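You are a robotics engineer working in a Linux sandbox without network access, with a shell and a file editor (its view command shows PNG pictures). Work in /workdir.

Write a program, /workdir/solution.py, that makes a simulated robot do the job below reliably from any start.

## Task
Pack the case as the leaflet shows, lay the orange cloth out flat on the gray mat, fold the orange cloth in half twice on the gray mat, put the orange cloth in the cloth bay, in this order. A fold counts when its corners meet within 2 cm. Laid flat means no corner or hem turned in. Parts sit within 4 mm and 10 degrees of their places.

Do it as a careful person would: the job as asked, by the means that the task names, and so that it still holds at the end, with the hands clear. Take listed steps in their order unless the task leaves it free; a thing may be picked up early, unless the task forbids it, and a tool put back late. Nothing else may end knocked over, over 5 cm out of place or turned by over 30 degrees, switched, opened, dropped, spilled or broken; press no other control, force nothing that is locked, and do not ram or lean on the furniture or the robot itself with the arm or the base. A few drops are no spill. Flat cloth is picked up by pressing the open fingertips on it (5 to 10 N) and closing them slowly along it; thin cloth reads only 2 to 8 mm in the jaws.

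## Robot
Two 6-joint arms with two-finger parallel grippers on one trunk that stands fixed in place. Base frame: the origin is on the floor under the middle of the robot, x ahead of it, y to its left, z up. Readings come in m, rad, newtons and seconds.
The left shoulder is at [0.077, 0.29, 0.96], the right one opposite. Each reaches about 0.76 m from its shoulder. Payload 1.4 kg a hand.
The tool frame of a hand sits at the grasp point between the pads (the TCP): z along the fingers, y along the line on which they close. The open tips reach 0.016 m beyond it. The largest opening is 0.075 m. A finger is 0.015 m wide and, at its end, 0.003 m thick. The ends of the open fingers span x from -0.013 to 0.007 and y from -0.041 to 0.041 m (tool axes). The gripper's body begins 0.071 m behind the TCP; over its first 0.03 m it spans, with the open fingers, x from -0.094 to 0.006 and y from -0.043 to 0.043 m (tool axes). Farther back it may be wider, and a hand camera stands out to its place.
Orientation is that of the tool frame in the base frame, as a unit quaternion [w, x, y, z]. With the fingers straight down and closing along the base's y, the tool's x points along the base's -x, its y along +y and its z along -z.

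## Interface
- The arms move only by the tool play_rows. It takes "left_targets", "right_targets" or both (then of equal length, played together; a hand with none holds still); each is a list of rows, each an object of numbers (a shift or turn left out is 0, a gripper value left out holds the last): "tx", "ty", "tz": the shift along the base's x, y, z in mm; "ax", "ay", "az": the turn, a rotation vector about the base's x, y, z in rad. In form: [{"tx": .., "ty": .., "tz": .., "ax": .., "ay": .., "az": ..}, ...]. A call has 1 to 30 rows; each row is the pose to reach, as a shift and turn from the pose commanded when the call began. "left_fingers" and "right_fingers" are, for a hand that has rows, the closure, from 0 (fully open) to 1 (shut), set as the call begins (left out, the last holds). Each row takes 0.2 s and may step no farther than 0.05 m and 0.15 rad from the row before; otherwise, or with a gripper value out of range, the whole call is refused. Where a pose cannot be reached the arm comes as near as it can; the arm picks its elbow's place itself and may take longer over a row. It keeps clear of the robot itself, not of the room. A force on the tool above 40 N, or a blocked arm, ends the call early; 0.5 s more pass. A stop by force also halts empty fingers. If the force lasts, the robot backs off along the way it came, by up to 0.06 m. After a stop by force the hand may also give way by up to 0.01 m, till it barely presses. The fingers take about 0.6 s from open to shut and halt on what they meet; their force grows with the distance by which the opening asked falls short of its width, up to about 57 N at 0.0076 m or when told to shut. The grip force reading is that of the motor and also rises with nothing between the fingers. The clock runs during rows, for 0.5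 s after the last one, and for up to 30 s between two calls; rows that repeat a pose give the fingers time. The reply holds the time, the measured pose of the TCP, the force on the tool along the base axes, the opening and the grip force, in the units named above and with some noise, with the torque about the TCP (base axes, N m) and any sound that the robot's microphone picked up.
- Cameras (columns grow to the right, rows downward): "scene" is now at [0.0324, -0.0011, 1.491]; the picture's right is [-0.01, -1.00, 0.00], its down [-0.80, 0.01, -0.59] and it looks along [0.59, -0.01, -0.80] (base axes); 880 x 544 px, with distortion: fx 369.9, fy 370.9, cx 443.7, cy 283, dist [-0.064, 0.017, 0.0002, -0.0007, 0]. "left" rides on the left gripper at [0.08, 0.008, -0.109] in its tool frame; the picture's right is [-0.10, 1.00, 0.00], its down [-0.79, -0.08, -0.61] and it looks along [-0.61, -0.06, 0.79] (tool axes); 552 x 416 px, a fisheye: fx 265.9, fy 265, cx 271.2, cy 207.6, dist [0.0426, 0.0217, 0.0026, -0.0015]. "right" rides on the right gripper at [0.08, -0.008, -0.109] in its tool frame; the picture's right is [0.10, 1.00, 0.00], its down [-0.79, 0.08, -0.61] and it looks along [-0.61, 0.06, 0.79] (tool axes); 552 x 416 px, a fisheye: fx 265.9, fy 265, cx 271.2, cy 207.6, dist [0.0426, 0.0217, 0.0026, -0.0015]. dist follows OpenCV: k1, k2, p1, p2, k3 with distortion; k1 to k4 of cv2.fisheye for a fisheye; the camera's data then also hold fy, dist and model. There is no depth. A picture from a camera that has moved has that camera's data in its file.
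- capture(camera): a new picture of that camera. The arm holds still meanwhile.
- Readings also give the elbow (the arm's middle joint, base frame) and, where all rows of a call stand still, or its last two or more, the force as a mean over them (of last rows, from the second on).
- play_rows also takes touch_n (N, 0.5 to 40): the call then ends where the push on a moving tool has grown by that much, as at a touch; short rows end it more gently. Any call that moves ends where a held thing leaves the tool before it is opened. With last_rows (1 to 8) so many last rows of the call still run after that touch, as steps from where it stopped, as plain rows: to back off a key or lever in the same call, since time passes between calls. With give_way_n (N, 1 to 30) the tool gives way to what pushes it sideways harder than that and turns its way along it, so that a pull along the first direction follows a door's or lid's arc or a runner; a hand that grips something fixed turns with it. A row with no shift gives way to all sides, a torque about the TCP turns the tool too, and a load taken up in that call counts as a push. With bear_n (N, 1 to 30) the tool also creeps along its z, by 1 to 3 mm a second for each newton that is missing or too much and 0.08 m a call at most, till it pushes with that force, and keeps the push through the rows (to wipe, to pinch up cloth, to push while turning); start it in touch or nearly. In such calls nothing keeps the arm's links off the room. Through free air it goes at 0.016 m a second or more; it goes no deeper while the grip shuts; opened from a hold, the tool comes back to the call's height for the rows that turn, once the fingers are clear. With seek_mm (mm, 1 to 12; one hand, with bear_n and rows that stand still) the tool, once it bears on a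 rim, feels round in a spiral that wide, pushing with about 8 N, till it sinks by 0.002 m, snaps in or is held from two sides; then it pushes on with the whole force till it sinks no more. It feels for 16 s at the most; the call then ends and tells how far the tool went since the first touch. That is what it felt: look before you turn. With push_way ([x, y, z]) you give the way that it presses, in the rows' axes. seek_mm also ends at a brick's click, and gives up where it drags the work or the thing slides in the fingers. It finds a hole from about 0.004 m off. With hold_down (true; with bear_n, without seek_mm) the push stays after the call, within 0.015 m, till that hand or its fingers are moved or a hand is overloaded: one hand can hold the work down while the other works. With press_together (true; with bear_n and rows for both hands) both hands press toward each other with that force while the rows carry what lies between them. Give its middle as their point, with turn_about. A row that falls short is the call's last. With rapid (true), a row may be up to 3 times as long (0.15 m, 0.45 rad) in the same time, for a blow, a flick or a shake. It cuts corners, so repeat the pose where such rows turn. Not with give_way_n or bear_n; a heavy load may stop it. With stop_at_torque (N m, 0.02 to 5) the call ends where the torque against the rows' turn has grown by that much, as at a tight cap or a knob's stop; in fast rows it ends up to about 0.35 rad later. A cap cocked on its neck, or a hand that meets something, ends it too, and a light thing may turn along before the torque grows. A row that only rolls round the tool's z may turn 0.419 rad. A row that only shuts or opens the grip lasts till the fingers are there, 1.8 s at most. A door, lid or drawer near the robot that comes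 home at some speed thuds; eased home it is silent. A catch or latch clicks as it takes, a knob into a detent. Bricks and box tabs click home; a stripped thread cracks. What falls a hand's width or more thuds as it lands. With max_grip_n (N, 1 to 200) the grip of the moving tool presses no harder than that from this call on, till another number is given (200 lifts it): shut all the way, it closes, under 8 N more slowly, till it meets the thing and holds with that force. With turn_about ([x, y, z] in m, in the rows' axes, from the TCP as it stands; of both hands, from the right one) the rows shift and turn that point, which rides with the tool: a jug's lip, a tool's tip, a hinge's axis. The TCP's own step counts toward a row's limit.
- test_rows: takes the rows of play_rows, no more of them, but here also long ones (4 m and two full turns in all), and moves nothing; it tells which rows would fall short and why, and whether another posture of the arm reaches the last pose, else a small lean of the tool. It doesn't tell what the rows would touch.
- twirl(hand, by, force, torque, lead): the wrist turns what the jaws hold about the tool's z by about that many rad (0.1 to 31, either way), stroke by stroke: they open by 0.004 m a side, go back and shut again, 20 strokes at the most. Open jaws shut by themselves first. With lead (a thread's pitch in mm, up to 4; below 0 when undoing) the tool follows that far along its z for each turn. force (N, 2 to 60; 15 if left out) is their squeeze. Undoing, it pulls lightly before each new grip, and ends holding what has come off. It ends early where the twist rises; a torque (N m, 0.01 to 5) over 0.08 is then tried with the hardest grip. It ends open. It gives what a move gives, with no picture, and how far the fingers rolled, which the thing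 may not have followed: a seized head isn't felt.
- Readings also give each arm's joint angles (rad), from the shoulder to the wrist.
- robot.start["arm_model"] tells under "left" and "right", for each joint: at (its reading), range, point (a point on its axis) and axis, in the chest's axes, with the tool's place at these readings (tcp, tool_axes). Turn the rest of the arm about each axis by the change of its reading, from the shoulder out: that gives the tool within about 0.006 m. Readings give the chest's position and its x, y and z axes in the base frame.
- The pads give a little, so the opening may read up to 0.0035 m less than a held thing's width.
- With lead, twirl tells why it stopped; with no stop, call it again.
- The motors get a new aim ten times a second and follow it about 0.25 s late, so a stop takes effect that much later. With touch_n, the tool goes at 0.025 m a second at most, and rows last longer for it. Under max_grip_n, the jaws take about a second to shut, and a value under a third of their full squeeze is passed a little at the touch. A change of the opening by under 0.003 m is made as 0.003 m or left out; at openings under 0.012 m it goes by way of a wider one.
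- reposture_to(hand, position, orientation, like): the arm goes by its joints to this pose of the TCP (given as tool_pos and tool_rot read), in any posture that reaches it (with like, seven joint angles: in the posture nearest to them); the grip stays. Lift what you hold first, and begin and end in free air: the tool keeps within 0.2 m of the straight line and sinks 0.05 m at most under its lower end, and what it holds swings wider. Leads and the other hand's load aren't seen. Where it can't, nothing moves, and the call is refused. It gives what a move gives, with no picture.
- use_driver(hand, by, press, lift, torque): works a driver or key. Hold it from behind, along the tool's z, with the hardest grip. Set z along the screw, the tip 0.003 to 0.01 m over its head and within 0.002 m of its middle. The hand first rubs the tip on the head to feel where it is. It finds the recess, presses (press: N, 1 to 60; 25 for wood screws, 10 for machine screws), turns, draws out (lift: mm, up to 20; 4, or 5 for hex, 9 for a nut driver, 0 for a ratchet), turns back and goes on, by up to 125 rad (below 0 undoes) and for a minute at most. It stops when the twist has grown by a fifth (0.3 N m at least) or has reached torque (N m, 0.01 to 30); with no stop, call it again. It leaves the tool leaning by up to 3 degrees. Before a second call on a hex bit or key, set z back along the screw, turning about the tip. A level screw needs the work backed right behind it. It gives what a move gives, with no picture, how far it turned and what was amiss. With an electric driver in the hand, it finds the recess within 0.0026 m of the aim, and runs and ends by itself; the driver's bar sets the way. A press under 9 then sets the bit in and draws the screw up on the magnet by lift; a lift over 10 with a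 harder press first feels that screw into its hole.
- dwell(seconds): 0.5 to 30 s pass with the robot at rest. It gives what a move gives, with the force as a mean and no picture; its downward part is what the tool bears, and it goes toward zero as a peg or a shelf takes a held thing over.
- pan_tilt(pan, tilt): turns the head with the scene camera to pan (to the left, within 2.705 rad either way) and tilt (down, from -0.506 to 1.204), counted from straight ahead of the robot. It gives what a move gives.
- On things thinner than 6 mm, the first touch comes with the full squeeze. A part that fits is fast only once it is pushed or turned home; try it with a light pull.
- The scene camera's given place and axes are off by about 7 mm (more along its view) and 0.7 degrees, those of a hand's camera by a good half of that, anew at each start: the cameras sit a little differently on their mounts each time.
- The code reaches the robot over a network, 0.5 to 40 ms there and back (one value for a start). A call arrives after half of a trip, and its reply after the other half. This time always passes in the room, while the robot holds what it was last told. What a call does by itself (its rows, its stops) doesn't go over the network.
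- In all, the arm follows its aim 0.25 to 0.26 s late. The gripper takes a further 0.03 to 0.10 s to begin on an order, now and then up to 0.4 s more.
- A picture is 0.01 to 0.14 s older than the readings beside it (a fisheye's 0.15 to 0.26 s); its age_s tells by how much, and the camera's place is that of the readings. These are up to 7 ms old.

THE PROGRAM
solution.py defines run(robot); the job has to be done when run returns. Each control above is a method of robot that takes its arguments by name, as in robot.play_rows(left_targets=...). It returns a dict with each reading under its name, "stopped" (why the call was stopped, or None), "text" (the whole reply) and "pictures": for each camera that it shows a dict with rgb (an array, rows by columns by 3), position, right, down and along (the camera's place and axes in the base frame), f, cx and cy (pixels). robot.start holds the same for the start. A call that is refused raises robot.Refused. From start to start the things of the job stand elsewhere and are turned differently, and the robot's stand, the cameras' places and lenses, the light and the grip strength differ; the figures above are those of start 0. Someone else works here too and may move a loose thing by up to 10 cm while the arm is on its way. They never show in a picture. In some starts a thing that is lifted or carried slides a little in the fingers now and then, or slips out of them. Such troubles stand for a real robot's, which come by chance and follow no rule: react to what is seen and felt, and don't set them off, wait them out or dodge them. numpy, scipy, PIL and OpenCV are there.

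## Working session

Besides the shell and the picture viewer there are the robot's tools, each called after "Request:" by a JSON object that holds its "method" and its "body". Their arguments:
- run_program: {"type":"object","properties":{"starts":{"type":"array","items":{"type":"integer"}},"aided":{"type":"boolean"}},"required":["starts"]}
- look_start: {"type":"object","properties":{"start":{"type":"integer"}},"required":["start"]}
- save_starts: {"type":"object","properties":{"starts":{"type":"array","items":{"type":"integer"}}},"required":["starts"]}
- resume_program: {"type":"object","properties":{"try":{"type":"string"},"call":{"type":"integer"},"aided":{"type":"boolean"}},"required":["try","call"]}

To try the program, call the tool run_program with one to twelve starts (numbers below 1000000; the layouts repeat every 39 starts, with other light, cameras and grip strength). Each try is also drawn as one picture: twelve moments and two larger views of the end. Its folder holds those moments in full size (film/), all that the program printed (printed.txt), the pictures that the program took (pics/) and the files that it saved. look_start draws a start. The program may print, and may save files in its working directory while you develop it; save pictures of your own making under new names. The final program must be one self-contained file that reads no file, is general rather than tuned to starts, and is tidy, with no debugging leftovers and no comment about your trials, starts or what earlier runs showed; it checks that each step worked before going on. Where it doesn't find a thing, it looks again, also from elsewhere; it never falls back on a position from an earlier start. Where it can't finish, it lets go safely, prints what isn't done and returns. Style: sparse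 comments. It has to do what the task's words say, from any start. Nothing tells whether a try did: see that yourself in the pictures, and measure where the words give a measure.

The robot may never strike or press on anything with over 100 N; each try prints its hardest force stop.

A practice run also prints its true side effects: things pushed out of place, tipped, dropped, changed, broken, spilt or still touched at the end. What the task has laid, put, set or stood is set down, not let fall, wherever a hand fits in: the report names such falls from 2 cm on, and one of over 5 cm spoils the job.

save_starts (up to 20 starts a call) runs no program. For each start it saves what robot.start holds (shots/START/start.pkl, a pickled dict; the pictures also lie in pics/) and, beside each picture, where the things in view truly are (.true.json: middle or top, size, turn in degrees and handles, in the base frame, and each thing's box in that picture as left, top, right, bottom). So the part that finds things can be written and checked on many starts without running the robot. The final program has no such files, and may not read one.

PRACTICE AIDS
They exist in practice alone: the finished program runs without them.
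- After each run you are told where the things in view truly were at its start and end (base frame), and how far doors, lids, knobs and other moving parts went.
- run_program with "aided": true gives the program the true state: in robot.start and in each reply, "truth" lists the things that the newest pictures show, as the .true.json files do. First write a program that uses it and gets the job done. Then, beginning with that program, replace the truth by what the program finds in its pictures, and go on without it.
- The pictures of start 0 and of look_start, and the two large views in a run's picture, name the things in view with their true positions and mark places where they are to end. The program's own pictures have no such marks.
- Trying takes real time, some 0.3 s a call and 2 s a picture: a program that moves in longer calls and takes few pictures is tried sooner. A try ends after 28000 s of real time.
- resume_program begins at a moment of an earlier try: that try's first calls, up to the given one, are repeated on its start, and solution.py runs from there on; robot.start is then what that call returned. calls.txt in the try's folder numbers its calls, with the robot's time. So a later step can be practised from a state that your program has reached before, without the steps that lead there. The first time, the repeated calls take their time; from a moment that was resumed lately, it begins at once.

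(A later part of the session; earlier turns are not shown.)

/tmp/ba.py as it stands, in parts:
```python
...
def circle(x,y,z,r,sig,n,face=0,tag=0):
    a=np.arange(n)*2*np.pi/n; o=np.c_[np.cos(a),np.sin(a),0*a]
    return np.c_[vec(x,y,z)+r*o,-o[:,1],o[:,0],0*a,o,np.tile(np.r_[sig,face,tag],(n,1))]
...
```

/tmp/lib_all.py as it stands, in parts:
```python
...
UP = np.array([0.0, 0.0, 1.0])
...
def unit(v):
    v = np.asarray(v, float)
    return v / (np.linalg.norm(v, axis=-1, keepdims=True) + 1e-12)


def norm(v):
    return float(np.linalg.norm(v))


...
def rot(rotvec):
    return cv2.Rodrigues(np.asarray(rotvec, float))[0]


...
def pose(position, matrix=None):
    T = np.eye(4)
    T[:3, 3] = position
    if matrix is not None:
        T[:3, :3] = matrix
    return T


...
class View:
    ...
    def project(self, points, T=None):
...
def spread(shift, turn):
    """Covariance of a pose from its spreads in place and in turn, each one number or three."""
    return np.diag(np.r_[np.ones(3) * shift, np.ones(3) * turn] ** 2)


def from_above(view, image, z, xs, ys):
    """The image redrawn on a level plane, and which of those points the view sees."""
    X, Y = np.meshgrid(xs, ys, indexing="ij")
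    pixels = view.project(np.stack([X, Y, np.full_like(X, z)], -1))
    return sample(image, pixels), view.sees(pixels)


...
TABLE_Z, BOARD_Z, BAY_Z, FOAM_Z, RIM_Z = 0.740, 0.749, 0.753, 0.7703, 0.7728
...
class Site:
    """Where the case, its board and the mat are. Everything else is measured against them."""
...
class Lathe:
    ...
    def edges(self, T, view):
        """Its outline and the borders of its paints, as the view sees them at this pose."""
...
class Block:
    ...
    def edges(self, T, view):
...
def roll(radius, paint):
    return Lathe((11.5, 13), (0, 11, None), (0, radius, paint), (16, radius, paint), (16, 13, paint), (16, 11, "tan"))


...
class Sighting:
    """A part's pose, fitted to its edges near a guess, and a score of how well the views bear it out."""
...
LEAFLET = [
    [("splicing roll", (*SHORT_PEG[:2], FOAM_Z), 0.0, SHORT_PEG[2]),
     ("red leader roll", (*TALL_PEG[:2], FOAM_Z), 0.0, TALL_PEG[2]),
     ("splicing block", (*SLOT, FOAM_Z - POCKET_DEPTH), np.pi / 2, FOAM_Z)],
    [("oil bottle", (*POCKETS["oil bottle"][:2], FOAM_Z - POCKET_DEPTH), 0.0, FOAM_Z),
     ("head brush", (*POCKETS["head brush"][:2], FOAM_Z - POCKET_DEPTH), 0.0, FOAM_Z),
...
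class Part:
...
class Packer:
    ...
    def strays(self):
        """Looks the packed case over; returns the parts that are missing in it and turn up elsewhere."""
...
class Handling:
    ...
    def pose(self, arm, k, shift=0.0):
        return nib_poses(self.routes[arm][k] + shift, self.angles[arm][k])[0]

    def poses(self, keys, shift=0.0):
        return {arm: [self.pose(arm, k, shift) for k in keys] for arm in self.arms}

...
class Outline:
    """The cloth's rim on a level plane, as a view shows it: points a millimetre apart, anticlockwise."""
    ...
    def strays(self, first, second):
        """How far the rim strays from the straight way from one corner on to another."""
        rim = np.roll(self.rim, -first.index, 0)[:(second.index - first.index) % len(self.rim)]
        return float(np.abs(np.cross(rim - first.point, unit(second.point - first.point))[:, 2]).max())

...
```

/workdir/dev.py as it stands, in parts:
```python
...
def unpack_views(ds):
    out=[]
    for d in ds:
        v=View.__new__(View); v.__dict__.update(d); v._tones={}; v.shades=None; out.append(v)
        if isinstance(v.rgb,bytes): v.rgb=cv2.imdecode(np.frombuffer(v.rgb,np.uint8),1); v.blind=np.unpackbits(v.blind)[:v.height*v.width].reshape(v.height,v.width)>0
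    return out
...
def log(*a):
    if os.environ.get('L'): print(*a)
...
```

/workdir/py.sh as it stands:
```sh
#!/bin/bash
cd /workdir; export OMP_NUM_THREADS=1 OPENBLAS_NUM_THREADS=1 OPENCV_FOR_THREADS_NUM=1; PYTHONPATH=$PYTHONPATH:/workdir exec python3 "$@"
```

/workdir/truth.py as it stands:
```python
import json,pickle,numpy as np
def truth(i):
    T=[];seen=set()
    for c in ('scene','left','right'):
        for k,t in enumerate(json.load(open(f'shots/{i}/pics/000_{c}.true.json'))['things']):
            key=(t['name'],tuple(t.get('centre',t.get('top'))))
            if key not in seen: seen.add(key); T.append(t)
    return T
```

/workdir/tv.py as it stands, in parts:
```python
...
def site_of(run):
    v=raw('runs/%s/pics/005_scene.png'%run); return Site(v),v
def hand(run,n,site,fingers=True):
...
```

View /workdir/v/a.png

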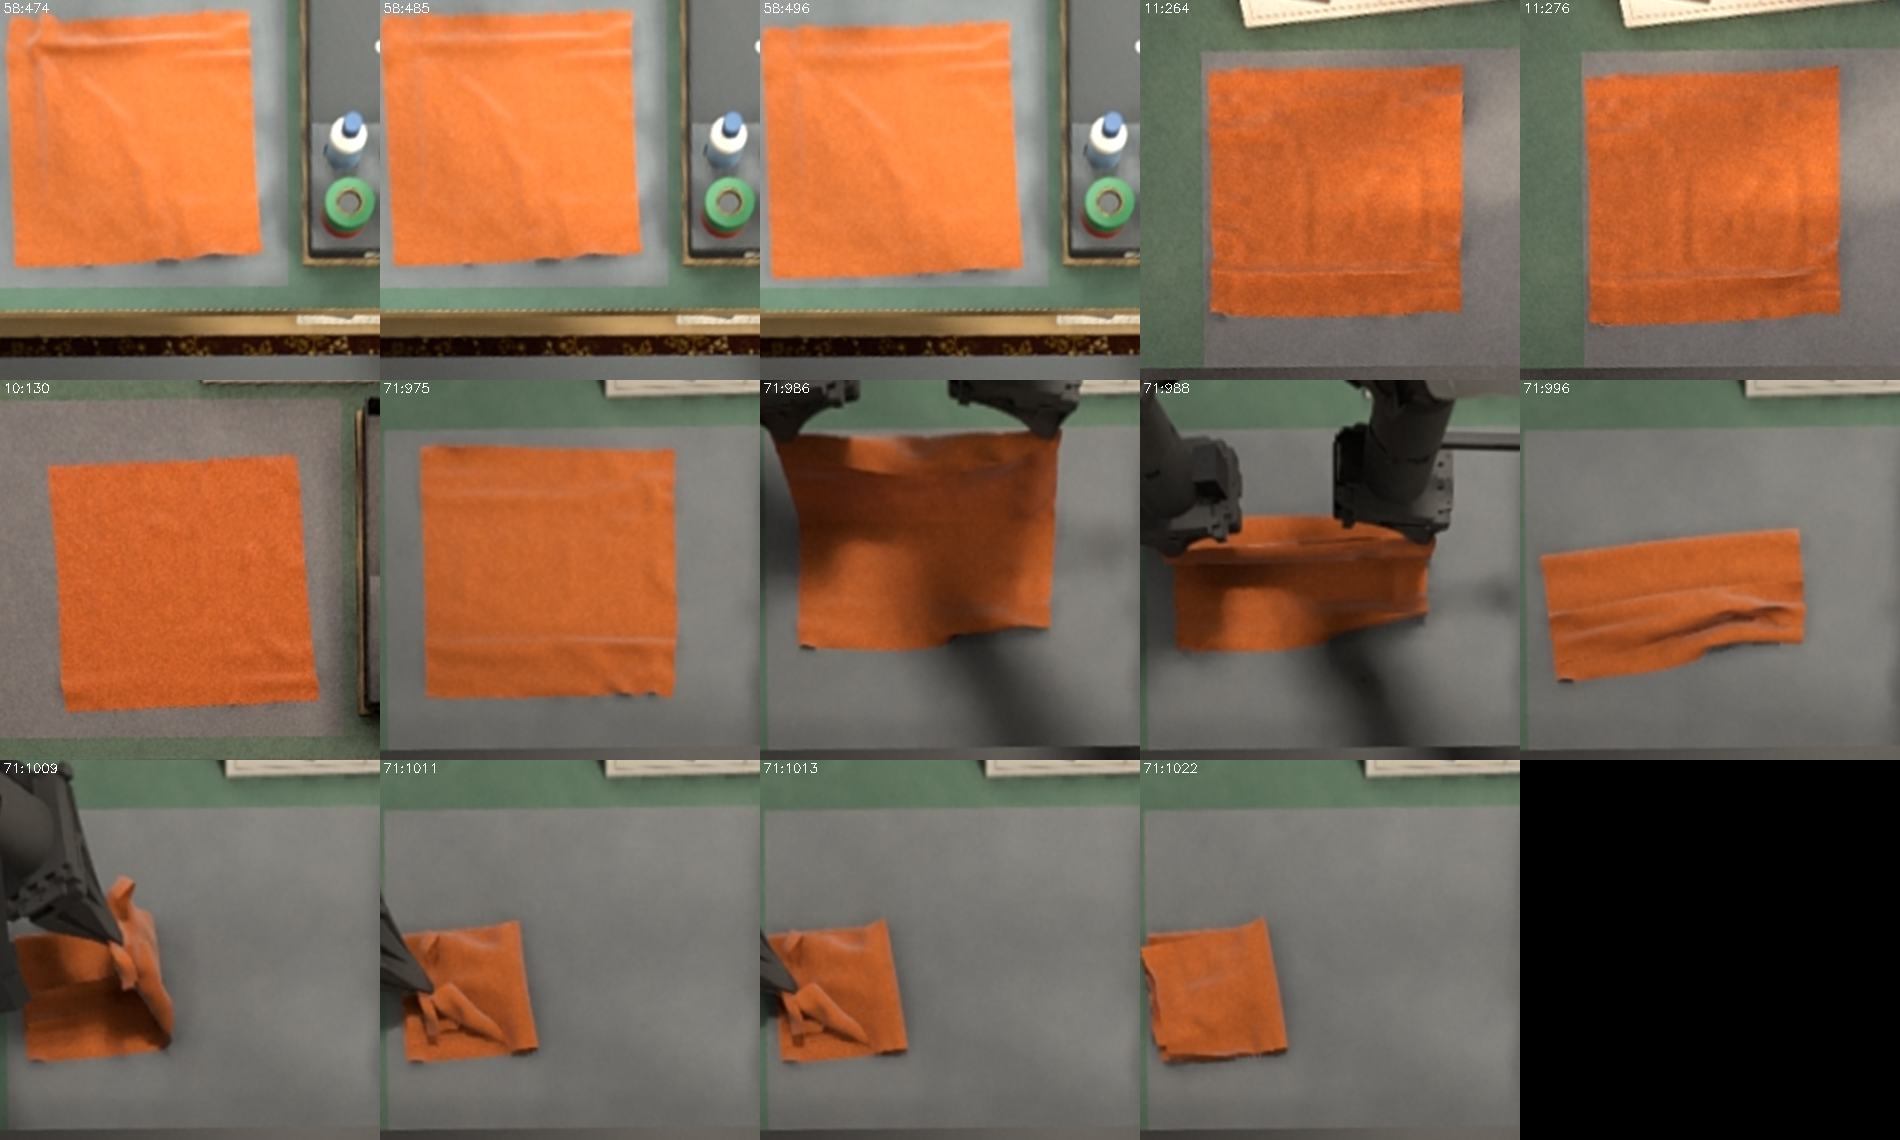

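```bash
cd /workdir && cat > /tmp/vs.py <<'E'
# vs.py out cols size half RUN:call,call ... top-down scene views of dev runs, centred on the cloth
import sys,pickle
from dev import *
out,cols,size,half=sys.argv[1],int(sys.argv[2]),int(sys.argv[3]),float(sys.argv[4]); ims=[]
for a in sys.argv[5:]:
    run,_,sel=a.partition(':'); V=pickle.load(open('/workdir/runs/%s/views.pkl'%run,'rb'))
    site=Site.__new__(Site); site.__dict__.update(V['site'])
    for n in map(int,sel.split(',')):
        n=min((k for k in V if k!='site' and V[k]['width']>800),key=lambda k:abs(k-n))
        v=unpack_views([V[n]])[0]; o=Outline(v,site); m=(o.rim.min(0)+o.rim.max(0))/2
        g=np.linspace(half,-half,size); im=from_above(v,v.rgb.astype(np.float32),TABLE_Z,m[0]+g,m[1]+g)[0]
        im=np.ascontiguousarray(np.clip(im,0,255).astype(np.uint8)[...,::-1]); cv2.putText(im,'%s:%d'%(run.split('start')[1],n),(3,12),0,.42,(255,255,255)); ims.append(im)
while len(ims)%cols: ims.append(ims[0]*0)
cv2.imwrite(out,np.vstack([np.hstack(ims[i:i+cols]) for i in range(0,len(ims),cols)]))
E
./py.sh /tmp/vs.py v/a.png 4 450 0.15 054_start58:468,473,475,483 053_start11:258,263,265,273 052_start10:115,120,122,130
```

```text
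(no output)
```

View /workdir/v/a.png

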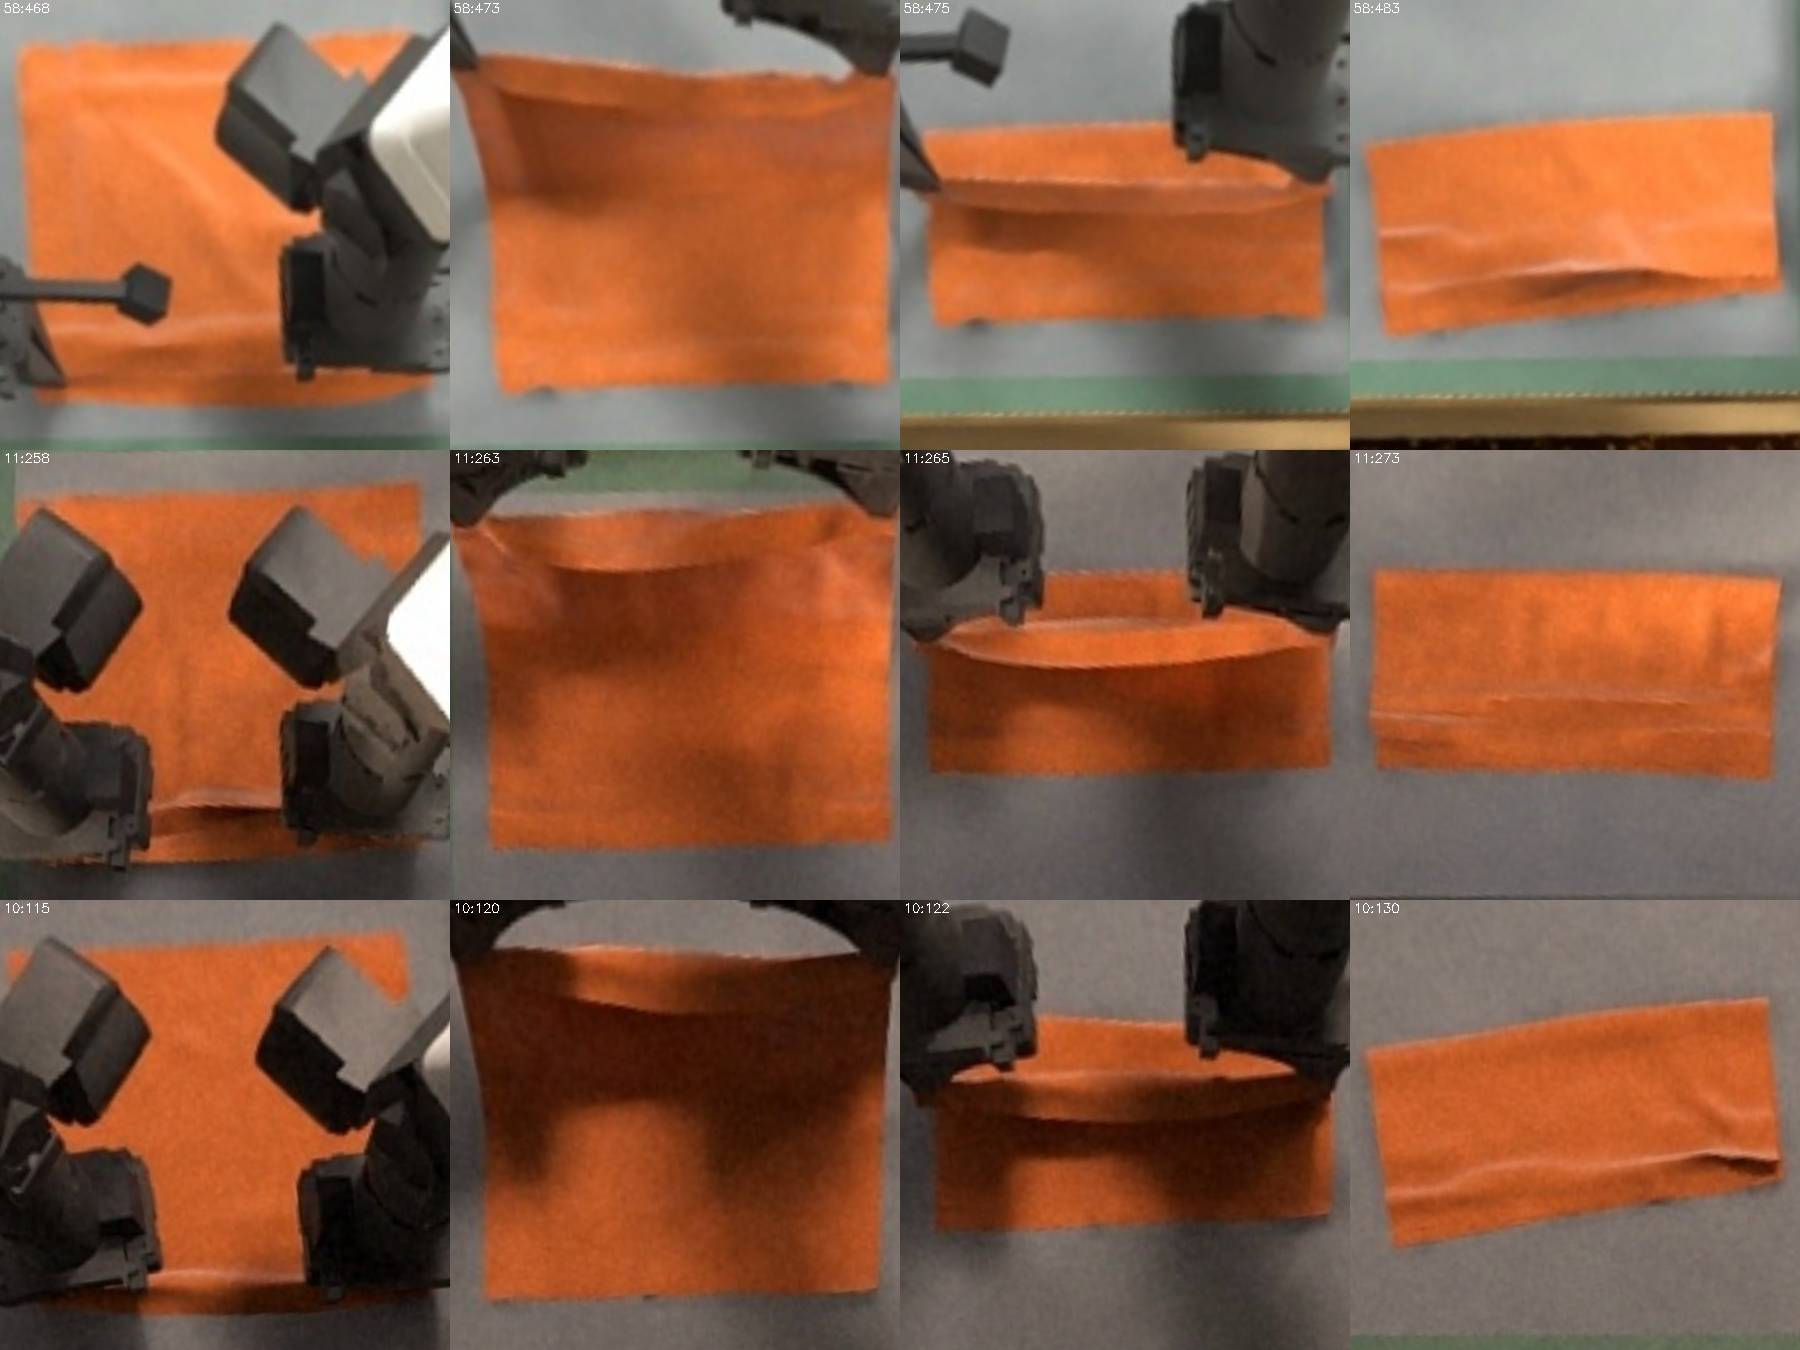

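```bash
cd /workdir && cat > /tmp/hem.py <<'E'
import glob,pickle,re
from dev import *
import tv
def meas(o):
    cs=[c for c in o.corners if c.flaw<2.5 and c.inward[0]>0.4]
    L=[c for c in cs if c.inward[1]<-0.4]; R=[c for c in cs if c.inward[1]>0.4]
    if not L or not R: return 'none'
    l=min(L,key=lambda c:c.point[0]); r=min(R,key=lambda c:c.point[0])
    rim=np.roll(o.rim,-l.index,0)[:(r.index-l.index)%len(o.rim)]
    d=np.cross(rim-l.point,unit(r.point-l.point))[:,2]
    return 'strays %.1f (%.1f %.1f) dx %.0f len %.0f ang %.0f %.0f flaw %.1f %.1f'%(o.strays(l,r)*1000,d.min()*1000,d.max()*1000,(l.point-r.point)[0]*1000,norm(l.point-r.point)*1000,np.degrees(l.angle),np.degrees(r.angle),l.flaw,r.flaw)
out=[]
for f in sorted(glob.glob('/workdir/runs/05[1-4]_start*/log.txt')):
    ns=[int(l.split()[0][1:]) for l in open(f) if 'trailed TRUE' in l]
    if not ns: continue
    V=pickle.load(open(f[:-7]+'views.pkl','rb')); site=Site.__new__(Site); site.__dict__.update(V['site'])
    for n in ns: out.append((meas(Outline(unpack_views([V[n]])[0],site)),f[14:-8],n))
for r in sorted(out): print(*r)
E
./py.sh /tmp/hem.py; cat tv.py
```

```text
strays 1.3 (-1.2 1.3) dx 6 len 262 ang 89 95 flaw 0.3 0.5 053_start25 88
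strays 1.7 (-1.6 1.7) dx -3 len 260 ang 90 99 flaw 0.3 1.0 053_start1 96
strays 1.7 (-1.7 1.5) dx -8 len 259 ang 90 96 flaw 0.1 0.5 052_start3 120
strays 1.8 (-1.8 1.0) dx -2 len 266 ang 86 90 flaw 0.6 0.3 054_start61 370
strays 2.0 (-1.7 2.0) dx -1 len 263 ang 85 92 flaw 0.8 0.4 052_start9 130
strays 2.0 (-1.9 2.0) dx -6 len 262 ang 90 93 flaw 0.0 0.6 052_start12 108
strays 2.0 (-2.0 0.0) dx -0 len 263 ang 88 92 flaw 0.4 0.3 052_start6 193
strays 2.1 (-1.5 2.1) dx 2 len 262 ang 91 96 flaw 0.3 0.5 052_start13 111
strays 2.1 (-2.1 1.3) dx 8 len 264 ang 91 88 flaw 0.4 0.4 054_start57 517
strays 2.2 (-1.9 2.2) dx 24 len 263 ang 94 91 flaw 0.4 0.8 051_start14 89
strays 2.2 (-2.2 0.6) dx -2 len 261 ang 90 92 flaw 0.1 0.6 051_start1 99
strays 2.2 (-2.2 1.3) dx -6 len 261 ang 88 98 flaw 0.2 0.6 052_start10 120
strays 2.3 (-1.8 2.3) dx -10 len 263 ang 92 92 flaw 0.4 0.5 051_start0 87
strays 2.3 (-2.3 0.8) dx -2 len 261 ang 90 93 flaw 0.1 0.5 052_start15 120
strays 2.3 (-2.3 1.0) dx 2 len 263 ang 89 92 flaw 0.3 0.5 054_start52 400
strays 2.4 (-1.3 2.4) dx -4 len 262 ang 92 95 flaw 0.3 0.6 054_start53 383
strays 2.4 (-2.4 1.2) dx 9 len 259 ang 90 96 flaw 0.3 0.6 051_start33 99
strays 2.4 (-2.4 1.3) dx -5 len 261 ang 91 91 flaw 0.3 0.6 051_start7 98
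strays 2.5 (-2.5 2.1) dx -11 len 263 ang 97 88 flaw 0.8 0.6 052_start8 212
strays 2.5 (-2.5 2.4) dx -6 len 262 ang 86 96 flaw 0.5 0.4 054_start54 347
strays 2.5 (-2.5 2.5) dx -4 len 263 ang 92 97 flaw 0.3 0.9 052_start25 194
strays 2.6 (-2.6 1.7) dx -1 len 262 ang 88 92 flaw 0.3 0.6 053_start0 98
strays 2.6 (-2.6 1.8) dx 10 len 260 ang 90 94 flaw 0.2 0.8 053_start7 104
strays 2.7 (-1.2 2.7) dx -2 len 265 ang 90 89 flaw 0.0 0.3 051_start35 162
strays 2.9 (-2.9 0.8) dx -4 len 258 ang 90 95 flaw 0.4 0.5 053_start33 99
strays 3.0 (-2.1 3.0) dx -6 len 263 ang 92 97 flaw 0.4 0.6 052_start25 99
strays 3.1 (-2.2 3.1) dx -4 len 264 ang 93 96 flaw 0.3 0.5 053_start19 97
strays 3.5 (-0.9 3.5) dx -4 len 268 ang 93 90 flaw 0.5 0.3 053_start11 263
strays 3.5 (-2.4 3.5) dx 13 len 265 ang 88 87 flaw 0.5 0.5 054_start57 435
strays 3.5 (-3.5 2.2) dx 7 len 260 ang 88 89 flaw 0.7 0.8 053_start4 124
strays 3.6 (-3.6 1.5) dx -8 len 263 ang 92 87 flaw 0.8 0.4 052_start11 118
strays 3.8 (-1.8 3.8) dx 2 len 254 ang 96 87 flaw 1.5 0.4 054_start62 336
strays 3.8 (-3.3 3.8) dx 6 len 263 ang 91 93 flaw 0.5 0.3 053_start0 307
strays 3.8 (-3.8 -0.8) dx -6 len 259 ang 91 82 flaw 0.7 1.1 054_start58 473
strays 4.0 (-1.4 4.0) dx -9 len 263 ang 90 99 flaw 0.0 0.7 054_start55 435
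strays 4.4 (-4.4 1.2) dx 3 len 263 ang 91 90 flaw 0.4 0.2 051_start32 106
strays 4.4 (-4.4 1.9) dx 2 len 261 ang 95 85 flaw 0.5 0.7 053_start8 185
strays 4.5 (-4.5 2.9) dx 14 len 261 ang 92 92 flaw 0.7 0.2 051_start4 171
strays 5.1 (-5.1 0.4) dx 2 len 265 ang 83 90 flaw 1.2 0.2 053_start35 107
strays 5.4 (-2.7 5.4) dx 4 len 263 ang 100 92 flaw 0.7 0.6 053_start25 232
strays 5.8 (-5.8 -0.4) dx 8 len 260 ang 87 87 flaw 0.6 0.6 054_start59 574
strays 5.9 (-3.3 5.9) dx -1 len 258 ang 92 94 flaw 1.0 0.7 053_start25 361
strays 6.3 (-2.6 6.3) dx -12 len 264 ang 95 90 flaw 0.6 0.5 053_start1 313
strays 6.8 (-2.5 6.8) dx -9 len 261 ang 86 110 flaw 0.5 1.4 054_start56 321
strays 6.8 (-6.8 3.1) dx -3 len 260 ang 93 95 flaw 0.7 0.9 053_start32 112
strays 8.2 (-1.4 8.2) dx 18 len 262 ang 103 98 flaw 0.9 0.7 054_start60 570
strays 8.6 (-0.9 8.6) dx -14 len 264 ang 91 103 flaw 0.4 1.0 052_start2 105
# registered views of tidy runs, from their saved pictures
from dev import *
import json,glob,os
def raw(path):
    j=json.load(open(path[:-3]+'json')); j['rgb']=cv2.imread(path)[...,::-1].copy(); return View(j)
def site_of(run):
    v=raw('runs/%s/pics/005_scene.png'%run); return Site(v),v
def hand(run,n,site,fingers=True):
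    v=raw(glob.glob('runs/%s/pics/%03d_*.png'%(run,n))[0])
    if v.fisheye:
        g=cv2.GaussianBlur(v.rgb,(0,0),2).max(2); v.blind=v.blind.copy(); v.blind[300:]=True
        m=np.zeros(v.blind.shape,'u1'); cv2.fillConvexPoly(m,np.int32([(205,165),(205,310),(90,310)]),1); cv2.fillConvexPoly(m,np.int32([(340,175),(340,320),(450,310)]),1); v.blind|=m>0
    piv=v.eye+0.15*v.T[:3,2]
    best=None
    for cov in (spread(0.015,0.06),spread(0.006,0.02),spread(0.002,0.006)): f=site.locate(v,piv,cov,search=True)
    v.located=f.good; v.share=f.share; return v
```

```bash
cd /workdir && grep -n "BAY" src/a_geom.py src/b_edges.py src/c_arm.py | head; for r in 054_start59 054_start62 052_start12 054_start55 054_start52 054_start61; do grep -E 'checkpoint f2|bay TRUE' runs/$r/log.txt | cut -c1-40 | tr '\n' ' '; echo $r; done; sed -n '/checkpoint f2/,$p' runs/054_start59/log.txt | cut -c1-200; sed -n '/checkpoint f2/,$p' runs/054_start62/log.txt | cut -c1-200
```

```text
src/b_edges.py:181:TABLE_Z, BOARD_Z, BAY_Z, FOAM_Z, RIM_Z = 0.740, 0.749, 0.753, 0.7703, 0.7728
src/b_edges.py:189:BAY, BAY_HALF = vec(0.063, 0.0), vec(0.088, 0.098)
src/b_edges.py:268:        return np.where((np.abs(own - BAY) < BAY_HALF).all(-1), BAY_Z, z)
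[619 964s] checkpoint f2 call 619 [643 1010s] bay TRUE open 0.2600 top 0.7 054_start59
[381 634s] checkpoint f2 call 381 [405 682s] bay TRUE open 0.2600 top 0.77 054_start62
[146 272s] checkpoint f2 call 146 [170 319s] bay TRUE open 0.2600 top 0.77 052_start12
[484 736s] checkpoint f2 call 484 [508 784s] bay TRUE open 0.2600 top 0.77 054_start55
[447 664s] checkpoint f2 call 447 [471 711s] bay TRUE open 0.2600 top 0.77 054_start52
[415 681s] checkpoint f2 call 415 [439 728s] bay TRUE open 0.2600 top 0.77 054_start61
[619 964s] checkpoint f2 call 619
[619 964s] press [('right', [-36, -12], [-0.08, 0.15, -0.16], [0.0, 0.0, 0.0]), ('left', [-87, 90], [0.6, 0.0, 0.45], [0.6, 0.0, 0.45])] cost 0.0724
[619 964s]    passing [0.1182 0.1182 0.1182]
[623 972s]   change 0.0133
[625 976s]   pressed right miss [-0.7 -2.1  1.6] F [ 0.7 -1.4 11.8]
[625 976s]   pressed left miss [-1.2 -0.4  0.6] F [-1.8  2.3 13.9]
[627 977s]   STOP stopped in row 1 (right hand): the force on the tool passed its limit at 40 N (the readings are from after the stop); the commanded pose is now the measured one
[631 985s]   shut right 0.0015 52.3000
[632 985s] shut TRUE open 0.2400 top 0.7650 corners [[-118, 118, 3], [-108, 122, 11], [-114, 111, 11], [-118, 117, 1]]
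[632 985s] shut MEET [ 2.2 11.4 12.3 12.5 13.4 15. ]
[634 990s]   carried right 0.0015 52.1000 miss [-0.8  3.1 -3.6] F [ 3.   2.9 -0.5]
[635 993s]   carried right 0.0015 52.3000 miss [-1.3  2.9  3.7] F [-4.6 -0.1 -0.1]
[643 1010s] bay TRUE open 0.2600 top 0.7730 corners [[0, -232, 17], [13, -231, 26], [-3, -254, 22], [1, -233, 14]]
[643 1010s] bay MEET [ 3.3 15.8 17.1 22.8 22.8 28.3]
[643 1010s] in bay 0.2681 [-0.0725 -0.0521] [0.0705 0.0899] [0.1309 0.1285 0.1308 0.1402]
[643 1010s] END
[643 1010s] wall 3075.0145
[381 634s] checkpoint f2 call 381
[381 634s] press [('right', [21, -43], [0.07, 0.3, -0.16], [0.0, 0.0, 0.0]), ('left', [-45, 50], [0.6, -0.15, 0.6], [0.6, -0.15, 0.6])] cost 0.1677
[381 634s]    passing [0.1152 0.1152 0.1152]
[385 643s]   change 0.0285
[387 646s]   pressed right miss [-3.2 -2.2  1.4] F [-1.7 -2.6 10.6]
[387 646s]   pressed left miss [ 0.  -1.5  2. ] F [-0.6  1.2 11.7]
[393 657s]   shut right 0.0017 50.2000
[394 657s] shut TRUE open 0.2100 top 0.7710 corners [[-77, 70, 5], [-67, 74, 5], [-74, 63, 10], [-73, 67, 8]]
[394 657s] shut MEET [ 4.6  5.8  9.1  9.7 10.8 14. ]
[396 661s]   carried right 0.0017 50.2000 miss [-1.9  0.7 -3.7] F [ 2.8  3.5 -0.2]
[397 664s]   carried right 0.0017 50.3000 miss [0.2 0.7 3. ] F [-0.3  0.2 -0.3]
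[405 682s] bay TRUE open 0.2600 top 0.7790 corners [[5, -235, 21], [15, -234, 20], [3, -258, 19], [14, -239, 23]]
[405 682s] bay MEET [ 5.9 10.  10.1 22.3 23.2 26.9]
[405 682s] in bay 0.2615 [-0.0631 -0.0565] [0.0791 0.0886] [0.1278 0.1327 0.1338 0.1367]
[405 682s] END
[405 682s] wall 1974.9380
```

```bash
cd /workdir && for r in runs/05[2-4]_start*; do if grep -q 'bay TRUE' $r/log.txt; then echo -n "${r:5} "; sed -n '/checkpoint f2/,$p' $r/log.txt | grep -E 'shut right|bay MEET|shut MEET|STOP' | awk '{ if ($3=="shut" && $4=="right") printf "w %.1f@%d ", $5*1000,$6; else if ($3=="STOP") printf "STOP "; else printf "%s %s ", $3, $NF }'; echo; fi; done; python3 tsheet.py v/a.png 6 310 0.17 055_start73:L7 055_start74:L17
```

```text
052_start11 w 2.2@57 shut 18.5] bay ] 
052_start12 w 7.6@39 shut 15.2] bay 27.4] 
052_start13 w 2.1@55 shut 14.2] bay 14.1] 
052_start15 w 7.1@30 shut 13.6] bay 14.6] 
052_start25 w 7.4@40 shut ] bay 14.2] 
052_start3 w 2.9@19 shut 12.6] bay 20.2] 
052_start6 STOP w 2.3@20 shut 21.2] bay 17.7] 
052_start9 w 2.7@12 shut 11.9] bay 13.7] 
053_start1 w 2.2@56 shut 11.2] bay 14.3] w 1.2@57 shut 17.5] w 1.9@57 w 2.2@6 w 1.7@57 shut 6.7] STOP w 2.2@56 shut 14.7] bay 13.7] 
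053_start11 w 2.2@58 shut 26.8] bay 31.4] 
053_start19 STOP w 8.1@22 shut 13.5] bay 12.2] 
053_start32 w 2.7@15 shut 10.8] bay 11.6] 
053_start35 w 2.4@50 shut 15.8] bay 19.7] w 1.8@50 shut 11.6] w 2.1@5 w 2.1@15 w 2.1@12 DEVSTOP DEVSTOP 
053_start4 w 2.0@56 shut 17.6] bay 17.9] 
053_start7 STOP w 2.1@57 shut 19.7] bay 15.2] 
053_start8 w 2.0@53 shut 15.8] bay 17.4] 
054_start52 w 7.8@24 shut 12.4] bay 14.3] 
054_start53 STOP w 7.4@40 shut 13.2] bay 16.8] 
054_start54 w 2.1@51 shut 16.5] bay ] 
054_start55 w 2.1@55 shut 17.1] bay 19.2] 
054_start56 w 3.2@6 shut 18.3] bay 15.3] 
054_start57 w 2.3@11 shut 13.8] bay 16.3] 
054_start58 w 8.3@25 shut 40.3] bay 43.7] 
054_start59 STOP w 1.5@52 shut ] bay 28.3] 
054_start60 STOP w 7.2@30 shut 13.3] bay 12.5] 
054_start61 w 8.2@28 shut 11.6] bay 14.8] 
054_start62 w 1.7@50 shut ] bay 26.9] 
```

View /workdir/v/a.png

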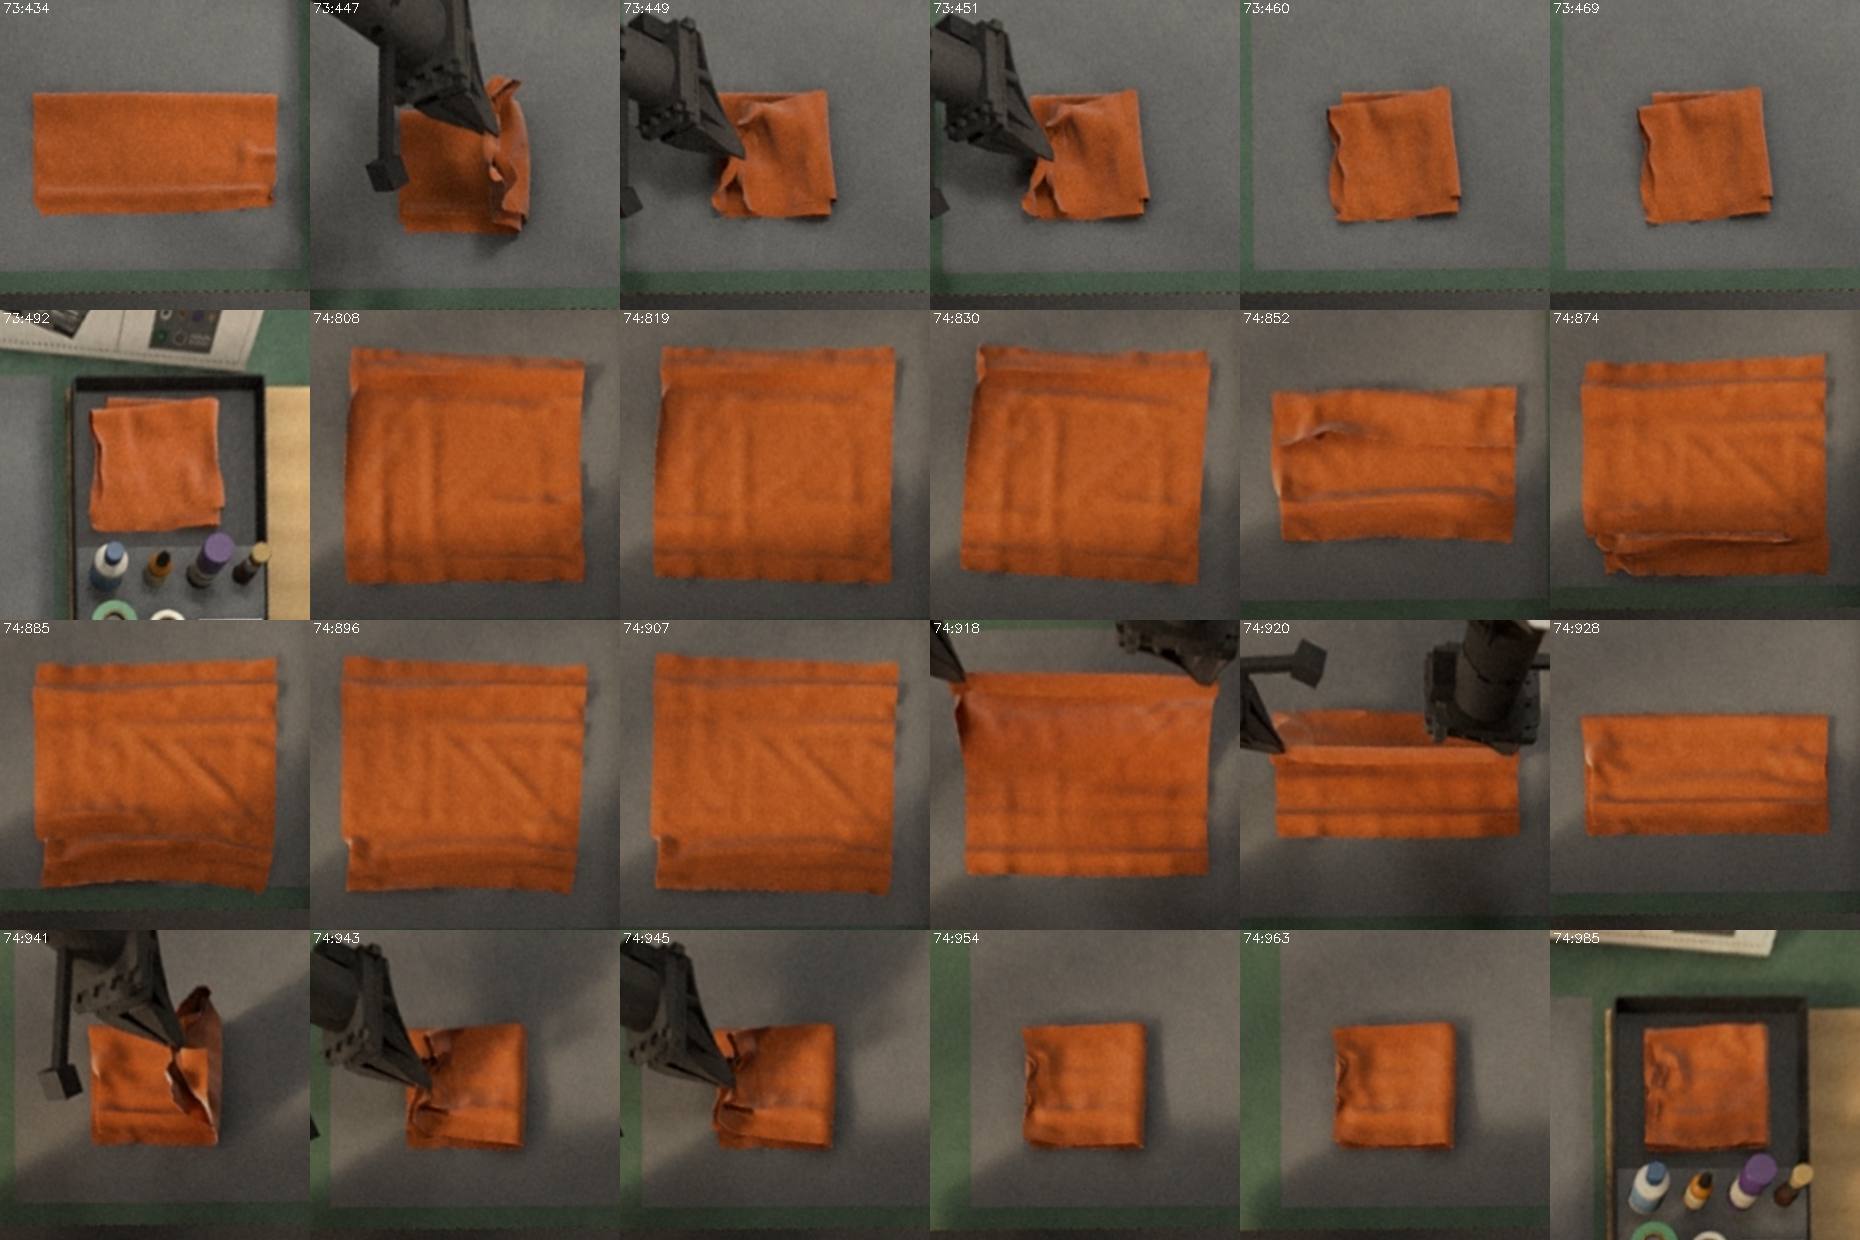

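```bash
cd /workdir; ls runs/055_start65/pics | grep png | awk -F_ '$1>195 && $1<232' | tr '\n' ' '; cat > /tmp/cock.py <<'E'
from tv import *
import pickle,re
blk=Part(*LEAFLET[0][2])
def test(views,site,tag):
    goal=site.poses['case']@blk.place
    Ts=[goal]+[goal@pose((s*0.001,0,0.0087),rot([0,-s*0.26,0])) for s in (-1,1)]
    S=[Sighting(views,site,blk.shape,T,spread(0.0012,0.03),above=FOAM_Z) for T in Ts]
    print(tag,' | '.join('c%.2f s%.2f n%d'%(s.colour,s.fit.share,s.fit.expected) for s in S),' d=%.2f'%(max(S[1].fit.share,S[2].fit.share)-S[0].fit.share),'ds=%.2f'%(max(S[1].score,S[2].score)-S[0].score))
site,_=site_of('055_start65')
for n in (214,226):
    try: test([hand('055_start65',n,site)],site,'65:%d'%n)
    except Exception as e: print(n,e)
for f in sorted(glob.glob('/workdir/runs/05[04]_start*/log.txt')):
    ns=[int(l.split()[0][1:]) for l in open(f) if 'sits splicing block' in l]
    V=pickle.load(open(f[:-7]+'views.pkl','rb')); site=Site.__new__(Site); site.__dict__.update(V['site'])
    for n in ns[-2:]:
        ks=[k for k in V if k!='site' and k<=n and V[k]['width']<800]
        test(unpack_views([V[k] for k in ks[-(2 if n==ns[-1] else 1):]]),site,f[14:-8]+':%d'%n)
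E
./py.sh /tmp/cock.py
```

```text
201_right.png 203_right.png 205_right.png 207_right.png 210_right.png 214_right.png 218_right.png 220_right.png 223_right.png 226_right.png 231_right.png 65:214 c0.33 s0.03 n84 | c0.15 s0.00 n84 | c0.13 s0.07 n84  d=0.05 ds=-0.15
65:226 c0.51 s0.46 n50 | c0.40 s0.35 n55 | c0.50 s0.30 n40  d=-0.11 ds=-0.17
050_start28:117 c0.33 s0.65 n84 | c0.13 s0.37 n84 | c0.11 s0.44 n84  d=-0.22 ds=-0.44
050_start28:247 c0.70 s0.42 n79 | c0.58 s0.49 n76 | c0.50 s0.46 n83  d=0.07 ds=0.01Traceback (most recent call last):
  File "/tmp/cock.py", line 15, in <module>
    V=pickle.load(open(f[:-7]+'views.pkl','rb')); site=Site.__new__(Site); site.__dict__.update(V['site'])
                  ~~~~^^^^^^^^^^^^^^^^^^^^^^^^^
FileNotFoundError: [Errno 2] No such file or directory: '/workdir/runs/050_start31/views.pkl'
```

```bash
cd /workdir && cat > /tmp/cock2.py <<'E'
from tv import *
blk=Part(*LEAFLET[0][2]); site,_=site_of('055_start65'); goal=site.poses['case']@blk.place; ims=[]
Ts=[goal]+[goal@pose((s*0.001,0,0.0087),rot([0,-s*0.26,0])) for s in (-1,1)]
for n in (207,210,214,218,220,226):
    v=hand('055_start65',n,site); print(n,v.located,v.share)
    im=np.ascontiguousarray(v.rgb[...,::-1]); im=cv2.resize(im,None,fx=2,fy=2,interpolation=cv2.INTER_CUBIC)
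    for T,c in zip(Ts,((0,255,0),(0,0,255),(255,0,0))):
        for p in v.project(blk.shape.edges(T,v)[:,:3]): cv2.circle(im,tuple(int(x) for x in p*2+0.5),1,c,-1)
    c=np.clip((v.project(goal[:3,3]+0.03*UP)*2).astype(int),(300,220),(1104-300,832-220)); im=im[c[1]-220:c[1]+220,c[0]-300:c[0]+300].copy(); cv2.putText(im,str(n),(3,14),0,.5,(0,255,255)); ims.append(im)
cv2.imwrite('v/a.png',np.vstack([np.hstack(ims[:3]),np.hstack(ims[3:])]))
E
./py.sh /tmp/cock2.py; sed -n 205,222p runs/055_start65/calls.txt | cut -c1-120
```

```text
207 False 0.2066324335156065
210 True 0.2606439479897099
214 True 0.27881653007210755
218 True 0.6098427823369537
220 True 0.5534195455244786
226 True 0.4947629902303589
205 313.6 s capture
206 315.2 s play_rows
207 316.8 s play_rows
208 316.8 s capture
209 318.2 s play_rows
210 319.2 s play_rows
211 320.3 s play_rows
212 320.3 s capture
213 321.8 s test_rows
214 321.9 s test_rows
215 325.3 s play_rows
216 325.3 s capture
217 326.9 s play_rows
218 326.9 s capture
219 329.1 s play_rows
220 330.2 s play_rows
221 330.2 s capture
222 334.8 s play_rows
```

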